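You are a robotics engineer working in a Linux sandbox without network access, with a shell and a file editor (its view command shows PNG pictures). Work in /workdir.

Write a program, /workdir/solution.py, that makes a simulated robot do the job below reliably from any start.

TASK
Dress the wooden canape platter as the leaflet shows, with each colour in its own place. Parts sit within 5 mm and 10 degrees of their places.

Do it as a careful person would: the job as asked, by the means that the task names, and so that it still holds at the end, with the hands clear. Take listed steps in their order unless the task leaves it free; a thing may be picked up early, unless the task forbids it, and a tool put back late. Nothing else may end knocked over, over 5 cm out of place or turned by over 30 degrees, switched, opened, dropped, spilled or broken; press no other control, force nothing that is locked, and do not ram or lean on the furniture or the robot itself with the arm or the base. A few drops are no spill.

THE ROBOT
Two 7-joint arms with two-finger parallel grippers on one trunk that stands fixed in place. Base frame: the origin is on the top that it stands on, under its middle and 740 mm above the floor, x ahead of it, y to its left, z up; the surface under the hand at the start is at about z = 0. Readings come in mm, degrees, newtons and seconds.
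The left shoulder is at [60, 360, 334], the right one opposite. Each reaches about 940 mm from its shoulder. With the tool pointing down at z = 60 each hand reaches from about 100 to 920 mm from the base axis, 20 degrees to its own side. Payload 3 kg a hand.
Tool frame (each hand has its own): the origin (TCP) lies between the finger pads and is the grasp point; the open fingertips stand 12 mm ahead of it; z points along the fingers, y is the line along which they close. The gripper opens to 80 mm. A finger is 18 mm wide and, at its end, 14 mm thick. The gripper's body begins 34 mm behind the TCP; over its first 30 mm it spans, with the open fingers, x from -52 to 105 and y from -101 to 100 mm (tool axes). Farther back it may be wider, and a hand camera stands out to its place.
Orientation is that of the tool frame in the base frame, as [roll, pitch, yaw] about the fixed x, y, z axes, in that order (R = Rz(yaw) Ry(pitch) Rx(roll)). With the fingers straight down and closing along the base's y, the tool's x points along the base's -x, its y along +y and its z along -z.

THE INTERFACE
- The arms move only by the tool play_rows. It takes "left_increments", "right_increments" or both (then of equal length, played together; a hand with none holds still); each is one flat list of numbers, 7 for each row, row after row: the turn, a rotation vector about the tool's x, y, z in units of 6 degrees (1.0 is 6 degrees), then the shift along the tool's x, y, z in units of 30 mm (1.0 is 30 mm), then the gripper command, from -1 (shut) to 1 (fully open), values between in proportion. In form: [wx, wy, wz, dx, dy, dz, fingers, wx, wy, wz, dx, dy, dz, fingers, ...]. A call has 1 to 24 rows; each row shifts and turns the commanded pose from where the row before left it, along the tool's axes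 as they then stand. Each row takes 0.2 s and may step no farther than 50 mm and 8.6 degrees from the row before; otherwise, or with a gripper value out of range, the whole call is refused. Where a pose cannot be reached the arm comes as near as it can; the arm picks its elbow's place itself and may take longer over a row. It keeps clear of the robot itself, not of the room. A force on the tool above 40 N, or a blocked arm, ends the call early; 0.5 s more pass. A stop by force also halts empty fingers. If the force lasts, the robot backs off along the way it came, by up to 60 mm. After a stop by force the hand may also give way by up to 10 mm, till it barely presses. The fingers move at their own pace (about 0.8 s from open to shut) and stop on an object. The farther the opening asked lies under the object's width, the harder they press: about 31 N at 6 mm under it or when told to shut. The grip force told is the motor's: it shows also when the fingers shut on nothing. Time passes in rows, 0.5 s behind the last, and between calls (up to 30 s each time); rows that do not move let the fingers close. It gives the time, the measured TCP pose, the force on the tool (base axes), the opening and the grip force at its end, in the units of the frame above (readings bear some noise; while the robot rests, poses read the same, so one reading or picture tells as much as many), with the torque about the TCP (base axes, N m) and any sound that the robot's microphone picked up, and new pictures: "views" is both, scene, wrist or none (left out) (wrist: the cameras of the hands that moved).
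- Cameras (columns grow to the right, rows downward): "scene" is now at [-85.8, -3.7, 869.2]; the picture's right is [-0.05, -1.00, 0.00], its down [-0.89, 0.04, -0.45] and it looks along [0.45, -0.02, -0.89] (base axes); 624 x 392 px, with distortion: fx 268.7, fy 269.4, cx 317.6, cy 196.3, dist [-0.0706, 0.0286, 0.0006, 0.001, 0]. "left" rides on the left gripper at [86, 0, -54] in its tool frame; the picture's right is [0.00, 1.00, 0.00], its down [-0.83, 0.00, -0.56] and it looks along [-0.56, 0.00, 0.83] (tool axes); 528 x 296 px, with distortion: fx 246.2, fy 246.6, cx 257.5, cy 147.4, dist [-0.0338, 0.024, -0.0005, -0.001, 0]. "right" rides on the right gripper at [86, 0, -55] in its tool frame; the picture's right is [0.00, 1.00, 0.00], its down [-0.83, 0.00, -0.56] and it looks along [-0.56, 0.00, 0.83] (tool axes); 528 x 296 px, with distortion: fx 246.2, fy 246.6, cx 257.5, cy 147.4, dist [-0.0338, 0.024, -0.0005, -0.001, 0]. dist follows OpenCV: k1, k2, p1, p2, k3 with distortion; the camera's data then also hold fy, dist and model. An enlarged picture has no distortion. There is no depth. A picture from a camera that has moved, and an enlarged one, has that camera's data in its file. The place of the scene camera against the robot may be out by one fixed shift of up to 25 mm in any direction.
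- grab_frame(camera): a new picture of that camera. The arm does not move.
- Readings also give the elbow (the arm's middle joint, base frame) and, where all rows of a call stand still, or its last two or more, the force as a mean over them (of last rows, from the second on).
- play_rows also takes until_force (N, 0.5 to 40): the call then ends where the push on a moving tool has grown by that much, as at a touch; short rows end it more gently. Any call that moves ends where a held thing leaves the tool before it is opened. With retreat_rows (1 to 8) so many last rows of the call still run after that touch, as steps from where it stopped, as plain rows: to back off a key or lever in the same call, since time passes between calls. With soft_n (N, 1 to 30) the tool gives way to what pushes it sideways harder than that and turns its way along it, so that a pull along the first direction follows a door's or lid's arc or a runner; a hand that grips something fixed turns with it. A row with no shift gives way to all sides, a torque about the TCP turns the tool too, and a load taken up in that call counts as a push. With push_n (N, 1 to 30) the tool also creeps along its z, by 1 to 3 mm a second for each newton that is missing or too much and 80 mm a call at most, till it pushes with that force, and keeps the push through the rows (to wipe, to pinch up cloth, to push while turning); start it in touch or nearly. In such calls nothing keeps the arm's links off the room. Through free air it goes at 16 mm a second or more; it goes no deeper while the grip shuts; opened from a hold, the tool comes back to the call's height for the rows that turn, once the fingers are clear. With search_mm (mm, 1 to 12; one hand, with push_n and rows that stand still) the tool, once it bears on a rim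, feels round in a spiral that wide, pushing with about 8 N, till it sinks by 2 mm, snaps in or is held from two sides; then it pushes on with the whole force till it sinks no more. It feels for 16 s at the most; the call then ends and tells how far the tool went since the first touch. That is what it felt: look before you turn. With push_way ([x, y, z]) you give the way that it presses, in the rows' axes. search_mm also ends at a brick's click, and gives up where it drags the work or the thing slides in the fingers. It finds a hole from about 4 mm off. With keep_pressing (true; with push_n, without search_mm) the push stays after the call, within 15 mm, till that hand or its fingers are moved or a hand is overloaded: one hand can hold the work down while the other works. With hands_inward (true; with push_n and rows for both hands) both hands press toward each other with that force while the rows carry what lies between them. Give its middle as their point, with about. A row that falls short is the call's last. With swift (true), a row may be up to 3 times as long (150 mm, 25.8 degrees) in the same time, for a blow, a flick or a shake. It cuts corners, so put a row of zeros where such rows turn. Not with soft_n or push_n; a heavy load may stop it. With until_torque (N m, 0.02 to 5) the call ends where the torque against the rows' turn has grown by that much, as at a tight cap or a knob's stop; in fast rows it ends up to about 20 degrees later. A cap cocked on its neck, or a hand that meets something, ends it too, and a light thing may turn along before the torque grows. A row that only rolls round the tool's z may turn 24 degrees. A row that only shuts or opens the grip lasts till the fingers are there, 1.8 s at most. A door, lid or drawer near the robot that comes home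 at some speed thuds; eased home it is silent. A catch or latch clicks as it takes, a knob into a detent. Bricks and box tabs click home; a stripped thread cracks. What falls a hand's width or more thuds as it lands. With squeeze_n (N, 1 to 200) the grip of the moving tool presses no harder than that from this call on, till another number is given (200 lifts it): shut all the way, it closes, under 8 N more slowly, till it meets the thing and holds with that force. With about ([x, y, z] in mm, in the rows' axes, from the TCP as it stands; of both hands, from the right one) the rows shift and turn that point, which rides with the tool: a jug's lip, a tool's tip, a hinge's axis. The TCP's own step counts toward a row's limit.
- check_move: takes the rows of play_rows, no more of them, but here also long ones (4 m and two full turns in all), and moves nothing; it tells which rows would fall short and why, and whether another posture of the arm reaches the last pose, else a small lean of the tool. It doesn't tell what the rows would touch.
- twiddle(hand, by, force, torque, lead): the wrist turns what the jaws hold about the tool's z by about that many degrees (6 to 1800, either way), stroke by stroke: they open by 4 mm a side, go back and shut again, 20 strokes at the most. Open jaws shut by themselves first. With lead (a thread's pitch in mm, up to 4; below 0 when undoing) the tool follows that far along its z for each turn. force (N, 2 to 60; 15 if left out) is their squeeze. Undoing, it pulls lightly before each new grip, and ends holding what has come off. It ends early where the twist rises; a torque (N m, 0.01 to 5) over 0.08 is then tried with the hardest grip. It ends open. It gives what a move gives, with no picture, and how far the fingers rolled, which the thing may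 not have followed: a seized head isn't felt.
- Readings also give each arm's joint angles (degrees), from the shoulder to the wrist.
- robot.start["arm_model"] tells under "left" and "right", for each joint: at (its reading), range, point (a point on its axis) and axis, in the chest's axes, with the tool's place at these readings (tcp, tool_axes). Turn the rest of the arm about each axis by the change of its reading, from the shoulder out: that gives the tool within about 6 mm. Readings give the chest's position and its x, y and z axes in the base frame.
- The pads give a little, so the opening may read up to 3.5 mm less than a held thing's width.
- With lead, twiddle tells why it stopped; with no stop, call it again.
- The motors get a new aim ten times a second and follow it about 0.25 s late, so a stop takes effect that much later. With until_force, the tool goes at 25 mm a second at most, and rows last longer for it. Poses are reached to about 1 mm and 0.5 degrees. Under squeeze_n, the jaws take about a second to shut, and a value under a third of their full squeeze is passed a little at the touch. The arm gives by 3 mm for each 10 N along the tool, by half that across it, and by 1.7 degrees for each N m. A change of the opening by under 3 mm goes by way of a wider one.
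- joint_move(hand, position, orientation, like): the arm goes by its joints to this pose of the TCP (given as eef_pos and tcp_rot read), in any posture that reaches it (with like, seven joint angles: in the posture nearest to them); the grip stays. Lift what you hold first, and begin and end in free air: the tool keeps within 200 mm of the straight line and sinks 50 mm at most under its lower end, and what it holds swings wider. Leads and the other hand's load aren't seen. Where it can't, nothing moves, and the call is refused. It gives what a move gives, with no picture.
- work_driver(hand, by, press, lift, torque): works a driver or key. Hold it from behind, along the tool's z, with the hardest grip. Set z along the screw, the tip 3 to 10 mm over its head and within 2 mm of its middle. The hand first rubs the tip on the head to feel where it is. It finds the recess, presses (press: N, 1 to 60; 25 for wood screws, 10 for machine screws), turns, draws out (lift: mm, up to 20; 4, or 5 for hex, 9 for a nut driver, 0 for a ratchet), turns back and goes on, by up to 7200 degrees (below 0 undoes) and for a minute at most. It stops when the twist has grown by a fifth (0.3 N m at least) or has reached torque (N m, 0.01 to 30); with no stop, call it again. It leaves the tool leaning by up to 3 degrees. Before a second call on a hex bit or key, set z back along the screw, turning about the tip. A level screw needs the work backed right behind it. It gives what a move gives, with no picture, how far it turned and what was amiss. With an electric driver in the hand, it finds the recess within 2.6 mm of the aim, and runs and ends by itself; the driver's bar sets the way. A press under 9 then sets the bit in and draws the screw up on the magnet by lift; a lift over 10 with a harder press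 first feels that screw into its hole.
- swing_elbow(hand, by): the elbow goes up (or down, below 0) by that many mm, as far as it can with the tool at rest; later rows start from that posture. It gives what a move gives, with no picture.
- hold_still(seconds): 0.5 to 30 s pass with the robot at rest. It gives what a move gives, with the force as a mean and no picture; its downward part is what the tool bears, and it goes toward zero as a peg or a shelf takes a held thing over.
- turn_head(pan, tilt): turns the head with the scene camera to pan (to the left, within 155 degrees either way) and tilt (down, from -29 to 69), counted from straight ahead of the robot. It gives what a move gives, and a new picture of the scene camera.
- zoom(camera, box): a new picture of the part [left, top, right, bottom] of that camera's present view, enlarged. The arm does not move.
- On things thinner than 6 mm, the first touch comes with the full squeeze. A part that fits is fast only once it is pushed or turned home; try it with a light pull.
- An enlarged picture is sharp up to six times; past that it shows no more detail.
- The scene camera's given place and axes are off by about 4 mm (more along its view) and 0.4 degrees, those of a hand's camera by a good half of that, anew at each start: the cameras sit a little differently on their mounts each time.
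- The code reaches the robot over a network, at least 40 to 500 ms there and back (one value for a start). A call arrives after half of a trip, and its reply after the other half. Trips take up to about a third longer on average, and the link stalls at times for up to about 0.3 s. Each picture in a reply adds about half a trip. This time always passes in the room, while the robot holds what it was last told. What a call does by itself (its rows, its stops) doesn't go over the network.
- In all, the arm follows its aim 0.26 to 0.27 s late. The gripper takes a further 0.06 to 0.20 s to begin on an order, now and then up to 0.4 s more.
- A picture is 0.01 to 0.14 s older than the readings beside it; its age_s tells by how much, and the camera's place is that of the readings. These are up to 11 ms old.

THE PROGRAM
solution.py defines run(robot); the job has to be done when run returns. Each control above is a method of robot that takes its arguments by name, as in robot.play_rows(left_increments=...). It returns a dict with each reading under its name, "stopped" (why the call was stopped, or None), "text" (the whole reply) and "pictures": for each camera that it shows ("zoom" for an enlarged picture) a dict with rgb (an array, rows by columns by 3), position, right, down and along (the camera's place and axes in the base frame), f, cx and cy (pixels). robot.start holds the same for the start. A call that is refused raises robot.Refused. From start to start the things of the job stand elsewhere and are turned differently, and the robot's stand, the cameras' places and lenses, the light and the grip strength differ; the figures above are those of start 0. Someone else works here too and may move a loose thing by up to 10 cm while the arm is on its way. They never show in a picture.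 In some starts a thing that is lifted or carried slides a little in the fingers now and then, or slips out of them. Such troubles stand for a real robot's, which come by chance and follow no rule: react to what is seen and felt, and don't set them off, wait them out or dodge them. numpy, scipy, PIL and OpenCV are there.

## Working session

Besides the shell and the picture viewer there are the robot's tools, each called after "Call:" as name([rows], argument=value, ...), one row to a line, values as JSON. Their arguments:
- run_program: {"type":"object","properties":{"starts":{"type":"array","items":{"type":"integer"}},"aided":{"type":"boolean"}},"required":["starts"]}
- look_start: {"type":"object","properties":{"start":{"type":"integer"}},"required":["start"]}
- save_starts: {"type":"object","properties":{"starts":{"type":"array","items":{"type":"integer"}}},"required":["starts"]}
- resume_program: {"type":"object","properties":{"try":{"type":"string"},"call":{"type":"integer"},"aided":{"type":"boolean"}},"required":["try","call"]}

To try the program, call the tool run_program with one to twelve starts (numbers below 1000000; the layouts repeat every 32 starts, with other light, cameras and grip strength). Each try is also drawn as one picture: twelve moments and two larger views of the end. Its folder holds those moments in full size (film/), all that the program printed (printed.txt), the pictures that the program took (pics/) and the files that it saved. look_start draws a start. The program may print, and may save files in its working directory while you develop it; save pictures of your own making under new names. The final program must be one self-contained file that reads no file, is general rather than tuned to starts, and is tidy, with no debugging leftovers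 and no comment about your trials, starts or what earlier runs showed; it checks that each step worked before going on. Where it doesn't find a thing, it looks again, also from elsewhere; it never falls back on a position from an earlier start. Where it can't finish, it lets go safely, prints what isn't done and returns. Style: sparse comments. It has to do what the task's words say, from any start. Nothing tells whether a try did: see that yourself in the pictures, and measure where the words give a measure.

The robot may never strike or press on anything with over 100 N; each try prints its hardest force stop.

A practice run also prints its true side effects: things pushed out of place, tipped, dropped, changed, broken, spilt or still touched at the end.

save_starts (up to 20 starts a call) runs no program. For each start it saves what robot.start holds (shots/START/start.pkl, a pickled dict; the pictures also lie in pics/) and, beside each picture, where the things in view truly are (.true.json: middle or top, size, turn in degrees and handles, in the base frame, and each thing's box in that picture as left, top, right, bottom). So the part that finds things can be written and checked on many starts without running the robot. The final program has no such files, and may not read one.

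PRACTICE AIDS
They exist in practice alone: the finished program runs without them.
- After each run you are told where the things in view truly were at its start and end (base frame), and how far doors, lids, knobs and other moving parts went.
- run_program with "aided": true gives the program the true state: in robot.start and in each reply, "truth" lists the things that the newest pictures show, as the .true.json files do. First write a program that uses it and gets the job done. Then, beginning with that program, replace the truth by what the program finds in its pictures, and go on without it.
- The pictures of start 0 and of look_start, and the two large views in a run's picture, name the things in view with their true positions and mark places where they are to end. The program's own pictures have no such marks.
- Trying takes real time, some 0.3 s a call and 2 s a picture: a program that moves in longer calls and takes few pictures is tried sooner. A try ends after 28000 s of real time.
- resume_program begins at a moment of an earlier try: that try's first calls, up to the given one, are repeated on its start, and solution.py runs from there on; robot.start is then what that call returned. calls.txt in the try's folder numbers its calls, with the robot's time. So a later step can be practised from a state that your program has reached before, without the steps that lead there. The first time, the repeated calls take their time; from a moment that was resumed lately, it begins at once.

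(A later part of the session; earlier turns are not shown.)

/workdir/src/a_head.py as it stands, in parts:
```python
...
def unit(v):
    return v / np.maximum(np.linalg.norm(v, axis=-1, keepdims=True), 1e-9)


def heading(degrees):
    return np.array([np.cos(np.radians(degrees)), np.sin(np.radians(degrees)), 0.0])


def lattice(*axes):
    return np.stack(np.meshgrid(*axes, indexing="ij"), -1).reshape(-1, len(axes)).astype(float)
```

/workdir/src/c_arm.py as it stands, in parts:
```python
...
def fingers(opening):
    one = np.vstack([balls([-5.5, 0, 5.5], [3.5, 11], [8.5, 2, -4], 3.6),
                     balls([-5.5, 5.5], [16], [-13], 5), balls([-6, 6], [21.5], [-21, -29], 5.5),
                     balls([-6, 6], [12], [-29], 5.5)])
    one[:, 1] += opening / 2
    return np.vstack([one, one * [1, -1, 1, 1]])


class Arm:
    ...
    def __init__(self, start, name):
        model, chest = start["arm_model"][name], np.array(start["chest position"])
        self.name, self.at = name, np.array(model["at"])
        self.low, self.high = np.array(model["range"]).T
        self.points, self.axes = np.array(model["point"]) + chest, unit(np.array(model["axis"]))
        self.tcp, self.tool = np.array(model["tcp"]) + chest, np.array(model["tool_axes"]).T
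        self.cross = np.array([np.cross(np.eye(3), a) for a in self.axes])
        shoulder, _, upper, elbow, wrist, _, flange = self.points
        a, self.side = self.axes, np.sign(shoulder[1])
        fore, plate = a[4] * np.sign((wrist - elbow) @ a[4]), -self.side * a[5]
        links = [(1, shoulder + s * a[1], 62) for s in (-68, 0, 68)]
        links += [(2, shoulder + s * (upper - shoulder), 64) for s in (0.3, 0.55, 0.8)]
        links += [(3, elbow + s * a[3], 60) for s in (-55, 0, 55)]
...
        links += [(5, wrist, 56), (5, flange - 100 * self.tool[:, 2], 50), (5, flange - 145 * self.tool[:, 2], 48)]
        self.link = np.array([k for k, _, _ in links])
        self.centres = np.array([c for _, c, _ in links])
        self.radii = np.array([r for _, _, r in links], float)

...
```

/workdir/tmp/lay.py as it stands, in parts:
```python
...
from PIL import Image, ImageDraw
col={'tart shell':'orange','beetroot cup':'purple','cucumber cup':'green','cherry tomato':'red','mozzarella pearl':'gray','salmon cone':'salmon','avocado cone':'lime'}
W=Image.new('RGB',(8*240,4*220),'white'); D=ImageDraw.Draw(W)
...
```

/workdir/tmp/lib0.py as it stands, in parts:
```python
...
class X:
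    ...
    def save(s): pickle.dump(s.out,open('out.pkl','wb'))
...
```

View /workdir/tmp/g.png

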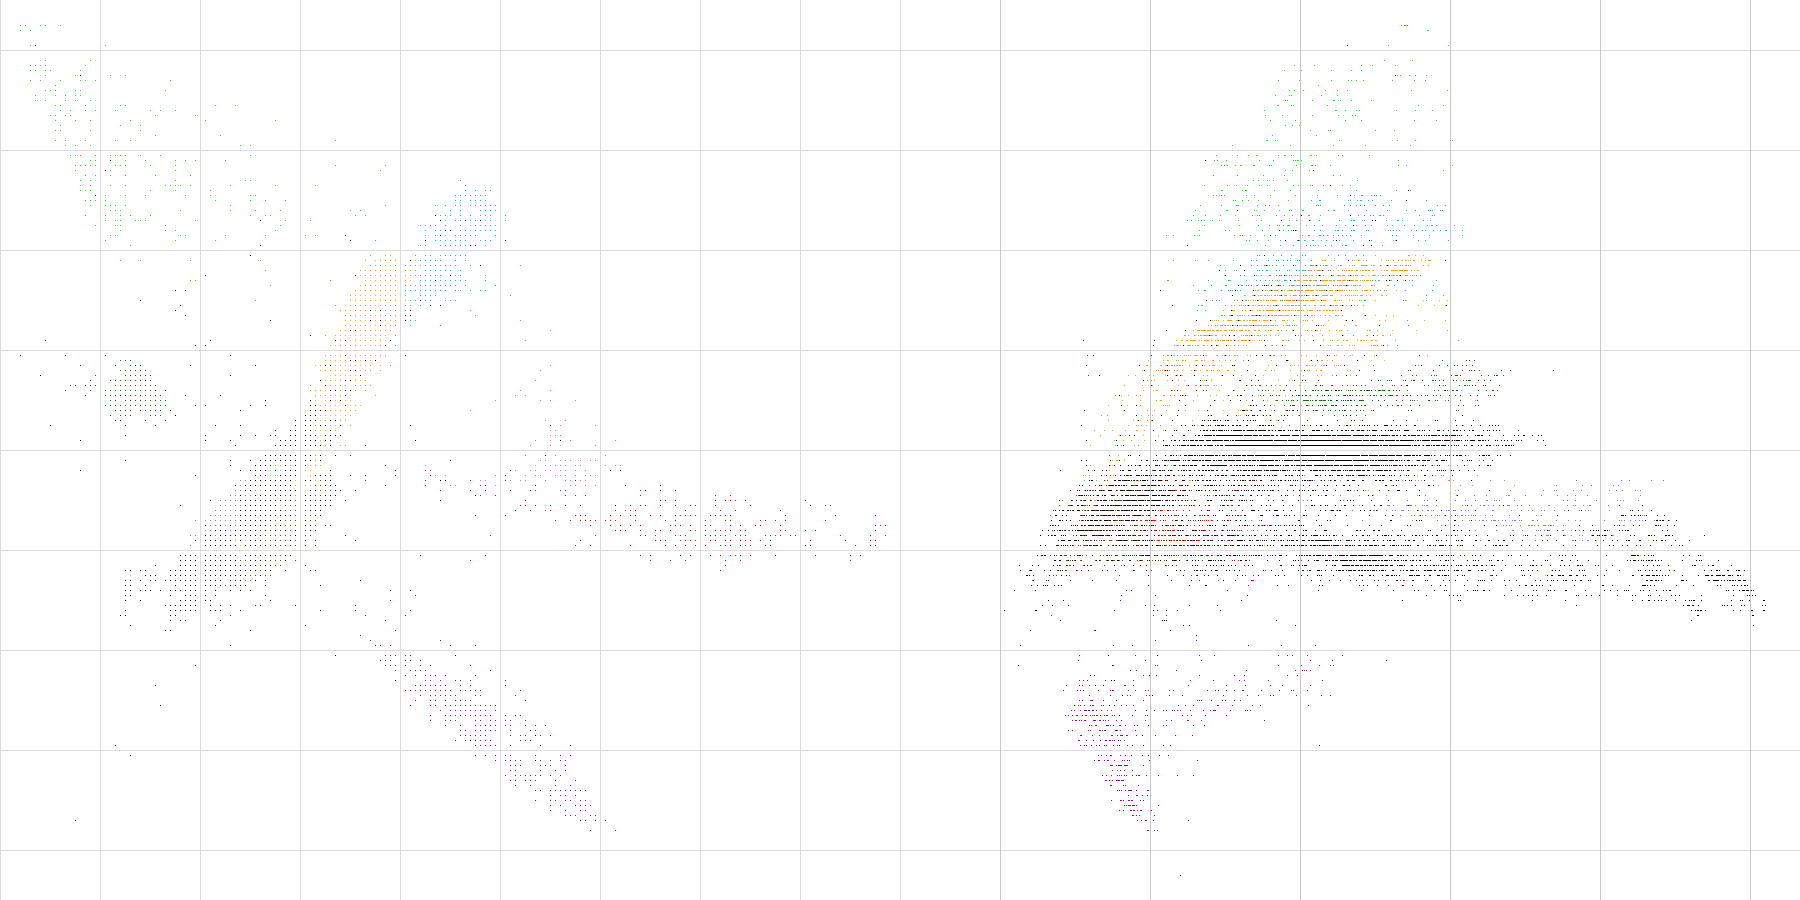

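```bash
cd /workdir/src; cat > d_view.py <<'E'


# ---------------------------------------------------------------- pictures

def ramp(value, low, high):
    return np.clip((value - low) / (high - low), 0, 1)


def tints(rgb):
    """Red less green, green less blue, and brightness; shade changes the first two little."""
    r, g, b = np.moveaxis(rgb.astype(np.float32), -1, 0)
    return np.stack([r - g, g - b, (r + g + b) / 3], -1)


def table_tint(rgb, guess=None):
    a, b, light = cv2.blur(tints(rgb), (3, 3)).reshape(-1, 3).T
    usable = (light > 65) & (light < 190)
    if guess is None:
        warm = usable & (a > 5) & (b > 0.8 * a) & (a + b > np.percentile((a + b)[usable], 55))
        guess = np.array([np.median(a[warm]), np.median(b[warm])])
    near = usable & (np.hypot(a - guess[0], b - guess[1]) < 8)
    return np.array([np.median(a[near]), np.median(b[near])]) if near.mean() > 0.05 else guess


class View:
    """A hand camera's picture; mount is the camera's shift and turn from its stated place."""

    def __init__(self, picture, tool, opening, tint, mount):
        self.focal = np.array([picture["f"], picture.get("fy", picture["f"])])
        self.middle = np.array([picture["cx"], picture["cy"]])
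        self.lens = picture.get("dist", np.zeros(5))
        self.stated = picture["position"], np.stack([picture[k] for k in ("right", "down", "along")], 1)
        self.tool = tool
        self.mount(mount)
        self.colour = cv2.GaussianBlur(tints(picture["rgb"]), (0, 0), 0.6)
        self.colour[..., :2] -= table_tint(picture["rgb"], tint)
        self.open = np.ones(self.colour.shape[:2], np.float32)
        for finger in np.split(fingers(opening), 2):
            self.hide(finger[:, :3] @ tool[1].T + tool[0], finger[:, 3] + 2)

    def mount(self, offset):
        position, axes = self.stated
        self.position = position + axes @ offset[:3]
        self.axes = axes @ Rotation.from_rotvec(offset[3:], degrees=True).as_matrix()

    def project(self, points):
        local = (points - self.position) @ self.axes
        depth = np.maximum(local[..., 2], 1e-3)
        x, y = np.clip(local[..., 0] / depth, -3, 3), np.clip(local[..., 1] / depth, -3, 3)
        k1, k2, p1, p2, k3 = self.lens
        r = x * x + y * y
        grow = 1 + r * (k1 + r * (k2 + r * k3))
        bent = [x * grow + 2 * p1 * x * y + p2 * (r + 2 * x * x), y * grow + p1 * (r + 2 * y * y) + 2 * p2 * x * y]
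        return np.stack(bent, -1) * self.focal + self.middle

    def hide(self, centres, radii):
        """Mark the hull of these balls as hiding what is behind it."""
        rim = np.array([heading(a) for a in range(0, 360, 45)]) @ self.axes.T
        pixels = self.project((centres[:, None] + rim * radii[:, None, None]).reshape(-1, 3))
        cv2.fillConvexPoly(self.open, cv2.convexHull(pixels.round().astype(np.int32)), 0)

    def at(self, image, points):
        return read(image, self.project(points))

    def sees(self, points):
        return self.at(self.open, points) > 0.99


def read(image, pixels):
    """Values between pixel centres; zero outside the picture."""
    flat = pixels.reshape(-1, 2).astype(np.float32)
    rows = np.resize(flat, (len(flat) // 1024 + 1, 1024, 2))
    values = cv2.remap(image, rows, None, cv2.INTER_LINEAR).reshape(-1, *image.shape[2:])
    return values[:len(flat)].reshape(*pixels.shape[:-1], *image.shape[2:])


def likeness(kind, colour):
    """How well each colour fits a kind of thing, from 0 to 1."""
    a, b, light = np.moveaxis(colour, -1, 0)
    if kind == "table":
        return ramp(np.hypot(a, b + 0.4 * np.maximum(65 - light, 0)), 12, 8) * ramp(light, 35, 50)
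    if kind == "platter":
        return ramp(a - b, 6, 12) * ramp(a - b, 50, 40) * ramp(light, 125, 95) * ramp(b, 8, 0)
    if kind == "pastry":
        return ramp(a + b + 0.3 * np.maximum(70 - light, 0), 12, 24) * ramp(b - 0.6 * a, -6, 2) * ramp(a, -10, -2)
    if kind == "avocado":
        return ramp(b, 22, 32) * ramp(a, -10, -22)
    if kind == "salmon":
        return ramp(a - b, 22, 32) * ramp(b, -32, -24) * ramp(a / (light + 30), 0.55, 0.45) * ramp(light, 60, 75)
    if kind == "cucumber":
        return ramp(b - a, 16, 26) * ramp(b, 36, 28) * ramp(a, -14, -22)
    if kind == "beetroot":
        return ramp(a - b, 38, 48) * ramp(b, -28, -36) * ramp(a, 0, 8)
    if kind == "tomato":
        return ramp(a / (light + 30), 0.3, 0.45) * ramp(b, -38, -30) * ramp(b, 16, 6)
    if kind == "mozzarella":
        return ramp(a + b, -10, -18) * ramp(np.abs(a - b), 22, 14) * ramp(light, 70, 110)
    raise ValueError(kind)


def ground(low, high, step, z):
    xs, ys = (np.arange(low[k], high[k], step) for k in (0, 1))
    return lattice(xs, ys, [z]).reshape(len(xs), len(ys), 3)


def find_edges(view, points, tangents, inward, span, kind=None):
    """Search across a model's outline for the picture's edge: its pixel, normal and strength.

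    inward holds points on the thing's side. With a kind, only an edge with that colour inside counts;
    without one, only an edge that is dark inside.
    """
    pixels = view.project(points)
    normals = unit(view.project(points + 0.5 * tangents) - pixels)[:, ::-1] * [1, -1]
    normals *= np.sign(((pixels - view.project(inward)) * normals).sum(1))[:, None]
    steps = np.arange(-span - 2, span + 2.01, 0.5)
    lines = pixels[:, None] + steps[:, None] * normals[:, None]
    colour = read(view.colour, lines)
    slope = ndimage.gaussian_filter1d(colour, 1.2, axis=1, order=1) * 2
    if kind is None:
        strength = 60 * slope[..., 2] / (colour[..., 2] + 20)
    else:
        like = likeness(kind, colour)
        weights = [1, 1, 0.8 if kind == "mozzarella" else 0.15]
        inner, outer = np.roll(like, 3, 1), np.roll(like, -4, 1)
        strength = np.linalg.norm(slope * weights, axis=2) * inner * (1 - (0.5 if kind == "mozzarella" else 0.9) * outer)
    strength *= read(view.open, lines) > 0.99
    peak = (strength * (1 - 0.4 * (steps / (span + 2)) ** 2))[:, 4:-4].argmax(1) + 4
    before, best, after = (strength[np.arange(len(peak)), peak + k] for k in (-1, 0, 1))
    shift = np.clip(0.5 * (before - after) / np.minimum(before + after - 2 * best, -1e-6), -1, 1)
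    return pixels + (steps[peak] + 0.5 * shift)[:, None] * normals, normals, best


def fit_outline(views, outline, start, slack, spans, place=None):
    """Fit a model to edges. Gives its numbers and, for each view, the share of its outline that was met.

    outline(numbers, view) lists (points, tangents, inward points, kind); slack is how far each number
    is expected to stray; place(numbers) is called first, for numbers that move the cameras.
    """
    numbers = np.array(start, float)

    def model(x):
        if place:
            place(x)
        return [(view, piece) for view in views for piece in outline(x, view)]

    def misses(x):
        each = [((view.project(piece[0]) - pixels) * normals).sum(1) * good
                for (view, piece), (pixels, normals, good) in zip(model(x), found)]
        return np.concatenate(each)

    for span in spans:
        found, seen, owner = [], [], []
        for view, (points, tangents, inward, kind) in model(numbers):
            pixels, normals, strength = find_edges(view, points, tangents, inward, span, kind)
            facing = np.abs(tangents).sum(1) > 0
            seen.append(facing & view.sees(points))
            found.append((pixels, normals, seen[-1] & (strength > 2.5)))
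            owner += [views.index(view)] * len(points)
        soft = 0.3 + 0.12 * span

        def costs(x):
            miss = misses(x)
            return np.r_[np.sign(miss) * soft * np.sqrt(np.log1p((miss / soft) ** 2)), (x - start) / slack]

        numbers = least_squares(costs, numbers, x_scale=slack, diff_step=None, max_nfev=12, xtol=1e-3, ftol=1e-4).x
    met = np.concatenate([good for _, _, good in found]) & (np.abs(misses(numbers)) < 1.3)
    seen, owner = np.concatenate(seen), np.array(owner)
    share = [met[owner == k].sum() / max(seen[owner == k].sum(), 0.4 * (owner == k).sum()) for k in range(len(views))]
    return numbers, np.array(share)
E
cd ../tmp; cat > dev.py <<'E'
import glob, pickle, sys, time
for _f in sorted(glob.glob('/workdir/src/[a-y]_*.py')): exec(compile(open(_f).read(),_f,'exec'))
from PIL import Image
np.set_printoptions(precision=2,suppress=True,linewidth=200)
def mkview(e,h,tint=None,mount=np.zeros(6)):
    r=e['r']; tool=(np.array(r[h+'_eef_pos']),Rotation.from_euler('xyz',r[h+'_tcp_rot'],degrees=True).as_matrix())
    v=View(e['pic'],tool,r[h+'_opening'],tint,mount); v.rgb=e['pic']['rgb']; return v
def sheet(ims,cols,name='/workdir/tmp/g.png'):
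    h=max(i.shape[0] for i in ims); w=max(i.shape[1] for i in ims); W=np.zeros((h*((len(ims)+cols-1)//cols),w*cols,3),np.uint8)
    for k,i in enumerate(ims): W[h*(k//cols):h*(k//cols)+i.shape[0],w*(k%cols):w*(k%cols)+i.shape[1]]=i if i.ndim==3 else i[...,None]
    Image.fromarray(W).save(name)
E
cat > t.py <<'E'
from dev import *
ims=[]
for f in sorted(glob.glob('../runs/009_*/out.pkl')):
    d=pickle.load(open(f,'rb')); V=[mkview(d[h],h) for h in('left','right')]
    G=ground((0,-1400),(1000,1000),4,0)
    wood=np.max([v.at(likeness('table',v.colour)*v.open,G) for v in V],0); seen=np.max([v.sees(G) for v in V],0)
    pl=np.max([v.at(likeness('platter',v.colour)*v.open,G+[0,0,22]) for v in V],0)
    im=np.stack([pl*255,wood*200,seen*80],-1)[::-1,::-1]; ims.append(im.astype(np.uint8))
ims.append((V[0].rgb*(.5+.5*V[0].open[...,None])).astype(np.uint8))
sheet(ims,3)
E
python3 t.py
```

```text
(no output)
```

View /workdir/tmp/g.png

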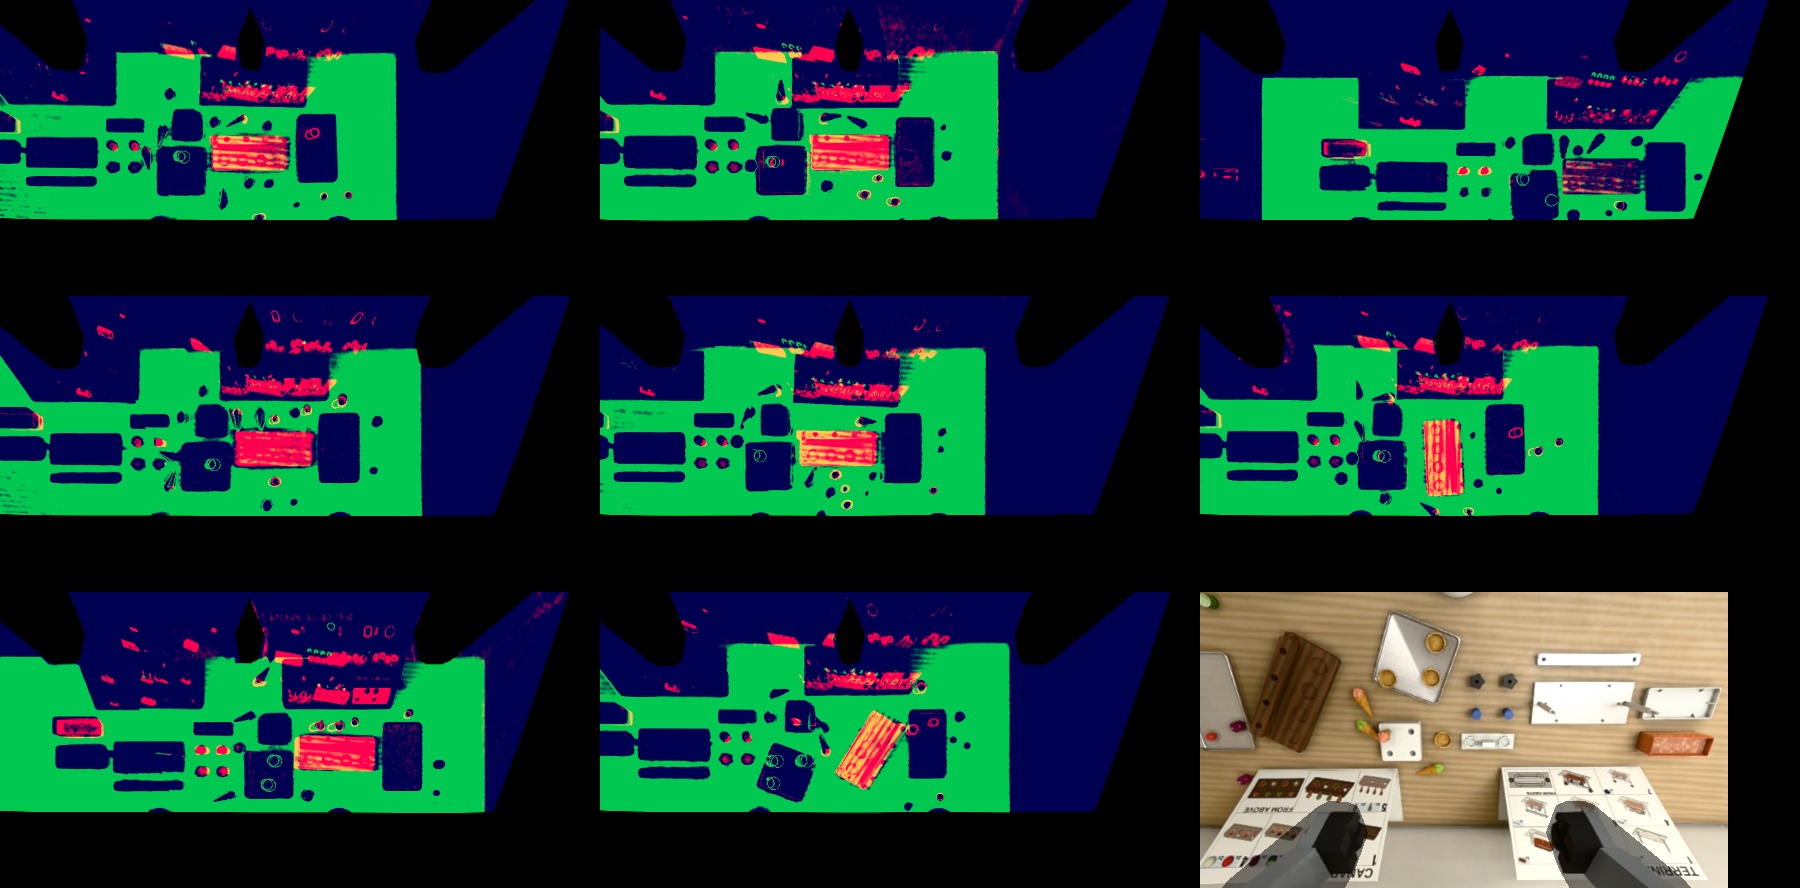

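```bash
cd /workdir; ls; ls src tmp runs | head -100; cat src/a_head.py src/c_arm.py
```

```text
pics
runs
shots
solution.py
src
start0
tmp
runs:
002_start1
004_start5
005_start5
006_start5
007_start5
008_start5
009_start0
009_start1
009_start14
009_start2
009_start3
009_start4
009_start6
009_start7

src:
a_head.py
c_arm.py
d_view.py

tmp:
dev.py
g.png
grid.py
lay.png
lay.py
lib0.py
m0.png
m12.png
m18.png
m24.png
m30.png
m6.png
mont.py
show.py
show2.py
t.py
"""Dress the canape platter as its leaflet shows. Units: mm, degrees, newtons; base frame."""
from dataclasses import dataclass, field

import cv2
import numpy as np
from scipy import ndimage
from scipy.optimize import least_squares
from scipy.spatial.transform import Rotation

UP = np.array([0.0, 0.0, 1.0])
DOWN = np.diag([-1.0, 1.0, -1.0])


def turn(axis, degrees):
    return Rotation.from_euler(axis, degrees, degrees=True).as_matrix()


def unit(v):
    return v / np.maximum(np.linalg.norm(v, axis=-1, keepdims=True), 1e-9)


def heading(degrees):
    return np.array([np.cos(np.radians(degrees)), np.sin(np.radians(degrees)), 0.0])


def lattice(*axes):
    return np.stack(np.meshgrid(*axes, indexing="ij"), -1).reshape(-1, len(axes)).astype(float)


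# ---------------------------------------------------------------- the arm's shape and reach

def balls(xs, ys, zs, radius):
    centres = lattice(xs, ys, zs)
    return np.c_[centres, np.full(len(centres), radius)]


# The gripper without its fingers, as balls (x, y, z, radius) in the tool frame.
PALM = np.vstack([
    balls([-10, 10], np.linspace(-91, 91, 13), [-45], 11),
    balls([0], np.linspace(-80, 80, 7), [-62, -95], 27),
    balls([-20, 20], [-40, 0, 40], [-60], 13),
    balls([-43], [-10, 10], [-53, -75], 11),
    balls([91], [-5, 5], [-58], 14), balls([83], [0], [-65], 17), balls([55], [0], [-78], 12),
    balls([0], [-75, 75], [-128], 27),
    balls([0], [0], [-130, -165], 46),
])


def fingers(opening):
    one = np.vstack([balls([-5.5, 0, 5.5], [3.5, 11], [8.5, 2, -4], 3.6),
                     balls([-5.5, 5.5], [16], [-13], 5), balls([-6, 6], [21.5], [-21, -29], 5.5),
                     balls([-6, 6], [12], [-29], 5.5)])
    one[:, 1] += opening / 2
    return np.vstack([one, one * [1, -1, 1, 1]])


class Arm:
    """Kinematics of one arm for many postures at once; joint angles in degrees."""

    def __init__(self, start, name):
        model, chest = start["arm_model"][name], np.array(start["chest position"])
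        self.name, self.at = name, np.array(model["at"])
        self.low, self.high = np.array(model["range"]).T
        self.points, self.axes = np.array(model["point"]) + chest, unit(np.array(model["axis"]))
        self.tcp, self.tool = np.array(model["tcp"]) + chest, np.array(model["tool_axes"]).T
        self.cross = np.array([np.cross(np.eye(3), a) for a in self.axes])
        shoulder, _, upper, elbow, wrist, _, flange = self.points
        a, self.side = self.axes, np.sign(shoulder[1])
        fore, plate = a[4] * np.sign((wrist - elbow) @ a[4]), -self.side * a[5]
        links = [(1, shoulder + s * a[1], 62) for s in (-68, 0, 68)]
        links += [(2, shoulder + s * (upper - shoulder), 64) for s in (0.3, 0.55, 0.8)]
        links += [(3, elbow + s * a[3], 60) for s in (-55, 0, 55)]
        links += [(4, wrist - s * fore, 60) for s in (350, 300, 240, 180)]
        links += [(4, wrist - s * fore + t * plate, 50) for s, t in ((120, 65), (60, 80), (0, 80))]
        links += [(5, wrist, 56), (5, flange - 100 * self.tool[:, 2], 50), (5, flange - 145 * self.tool[:, 2], 48)]
        self.link = np.array([k for k, _, _ in links])
        self.centres = np.array([c for _, c, _ in links])
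        self.radii = np.array([r for _, _, r in links], float)

    def chain(self, q):
        """Rotation and shift of every link, from where it lay at the model's reading."""
        angle = np.radians(np.atleast_2d(q) - self.at)[:, :, None, None]
        own = np.eye(3) + np.sin(angle) * self.cross + (1 - np.cos(angle)) * (self.cross @ self.cross)
        R, t = np.empty_like(own), np.empty(own.shape[:3])
        last_R, last_t = np.eye(3), np.zeros(3)
        for k, point in enumerate(self.points):
            R[:, k] = last_R @ own[:, k]
            t[:, k] = last_t + last_R @ point - R[:, k] @ point
            last_R, last_t = R[:, k], t[:, k]
        return R, t

    def pose(self, q):
        R, t = self.chain(q)
        return R[:, 6] @ self.tcp + t[:, 6], R[:, 6] @ self.tool

    def body(self, q):
        R, t = self.chain(q)
        return np.einsum("nkij,kj->nki", R[:, self.link], self.centres) + t[:, self.link]

    def solve(self, p, R, q, rounds=30, ease=0.0):
        """Postures near q for the tool poses (p, R), and which of them reach theirs."""
        q = np.array(q, float)
        for i in range(rounds + 1):
            links, shifts = self.chain(q)
            tcp = links[:, 6] @ self.tcp + shifts[:, 6]
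            miss = Rotation.from_matrix(R @ (links[:, 6] @ self.tool).transpose(0, 2, 1), ).as_rotvec()
            error = np.c_[(p - tcp) / 300, miss]
            if i == rounds:
                return q, np.abs(error).max(1) < 0.003
            axes = np.einsum("nkij,kj->nki", links, self.axes)
            points = np.einsum("nkij,kj->nki", links, self.points) + shifts
            J = np.concatenate([np.cross(axes, tcp[:, None] - points) / 300, axes], 2).transpose(0, 2, 1)
            push = np.exp((self.low - q) / 15) - np.exp((q - self.high) / 15)
            push = push * (ease if i < rounds - 5 else 0.0)
            wanted = (error - np.einsum("nij,nj->ni", J, push))[:, :, None]
            step = push + np.einsum("nij,ni->nj", J, np.linalg.solve(J @ J.transpose(0, 2, 1) + 1e-3 * np.eye(6), wanted)[:, :, 0])
            step *= np.minimum(1, 0.5 / np.maximum(np.abs(step).max(1, keepdims=True), 1e-9))
            q = np.clip(q + np.degrees(step), self.low, self.high)
```

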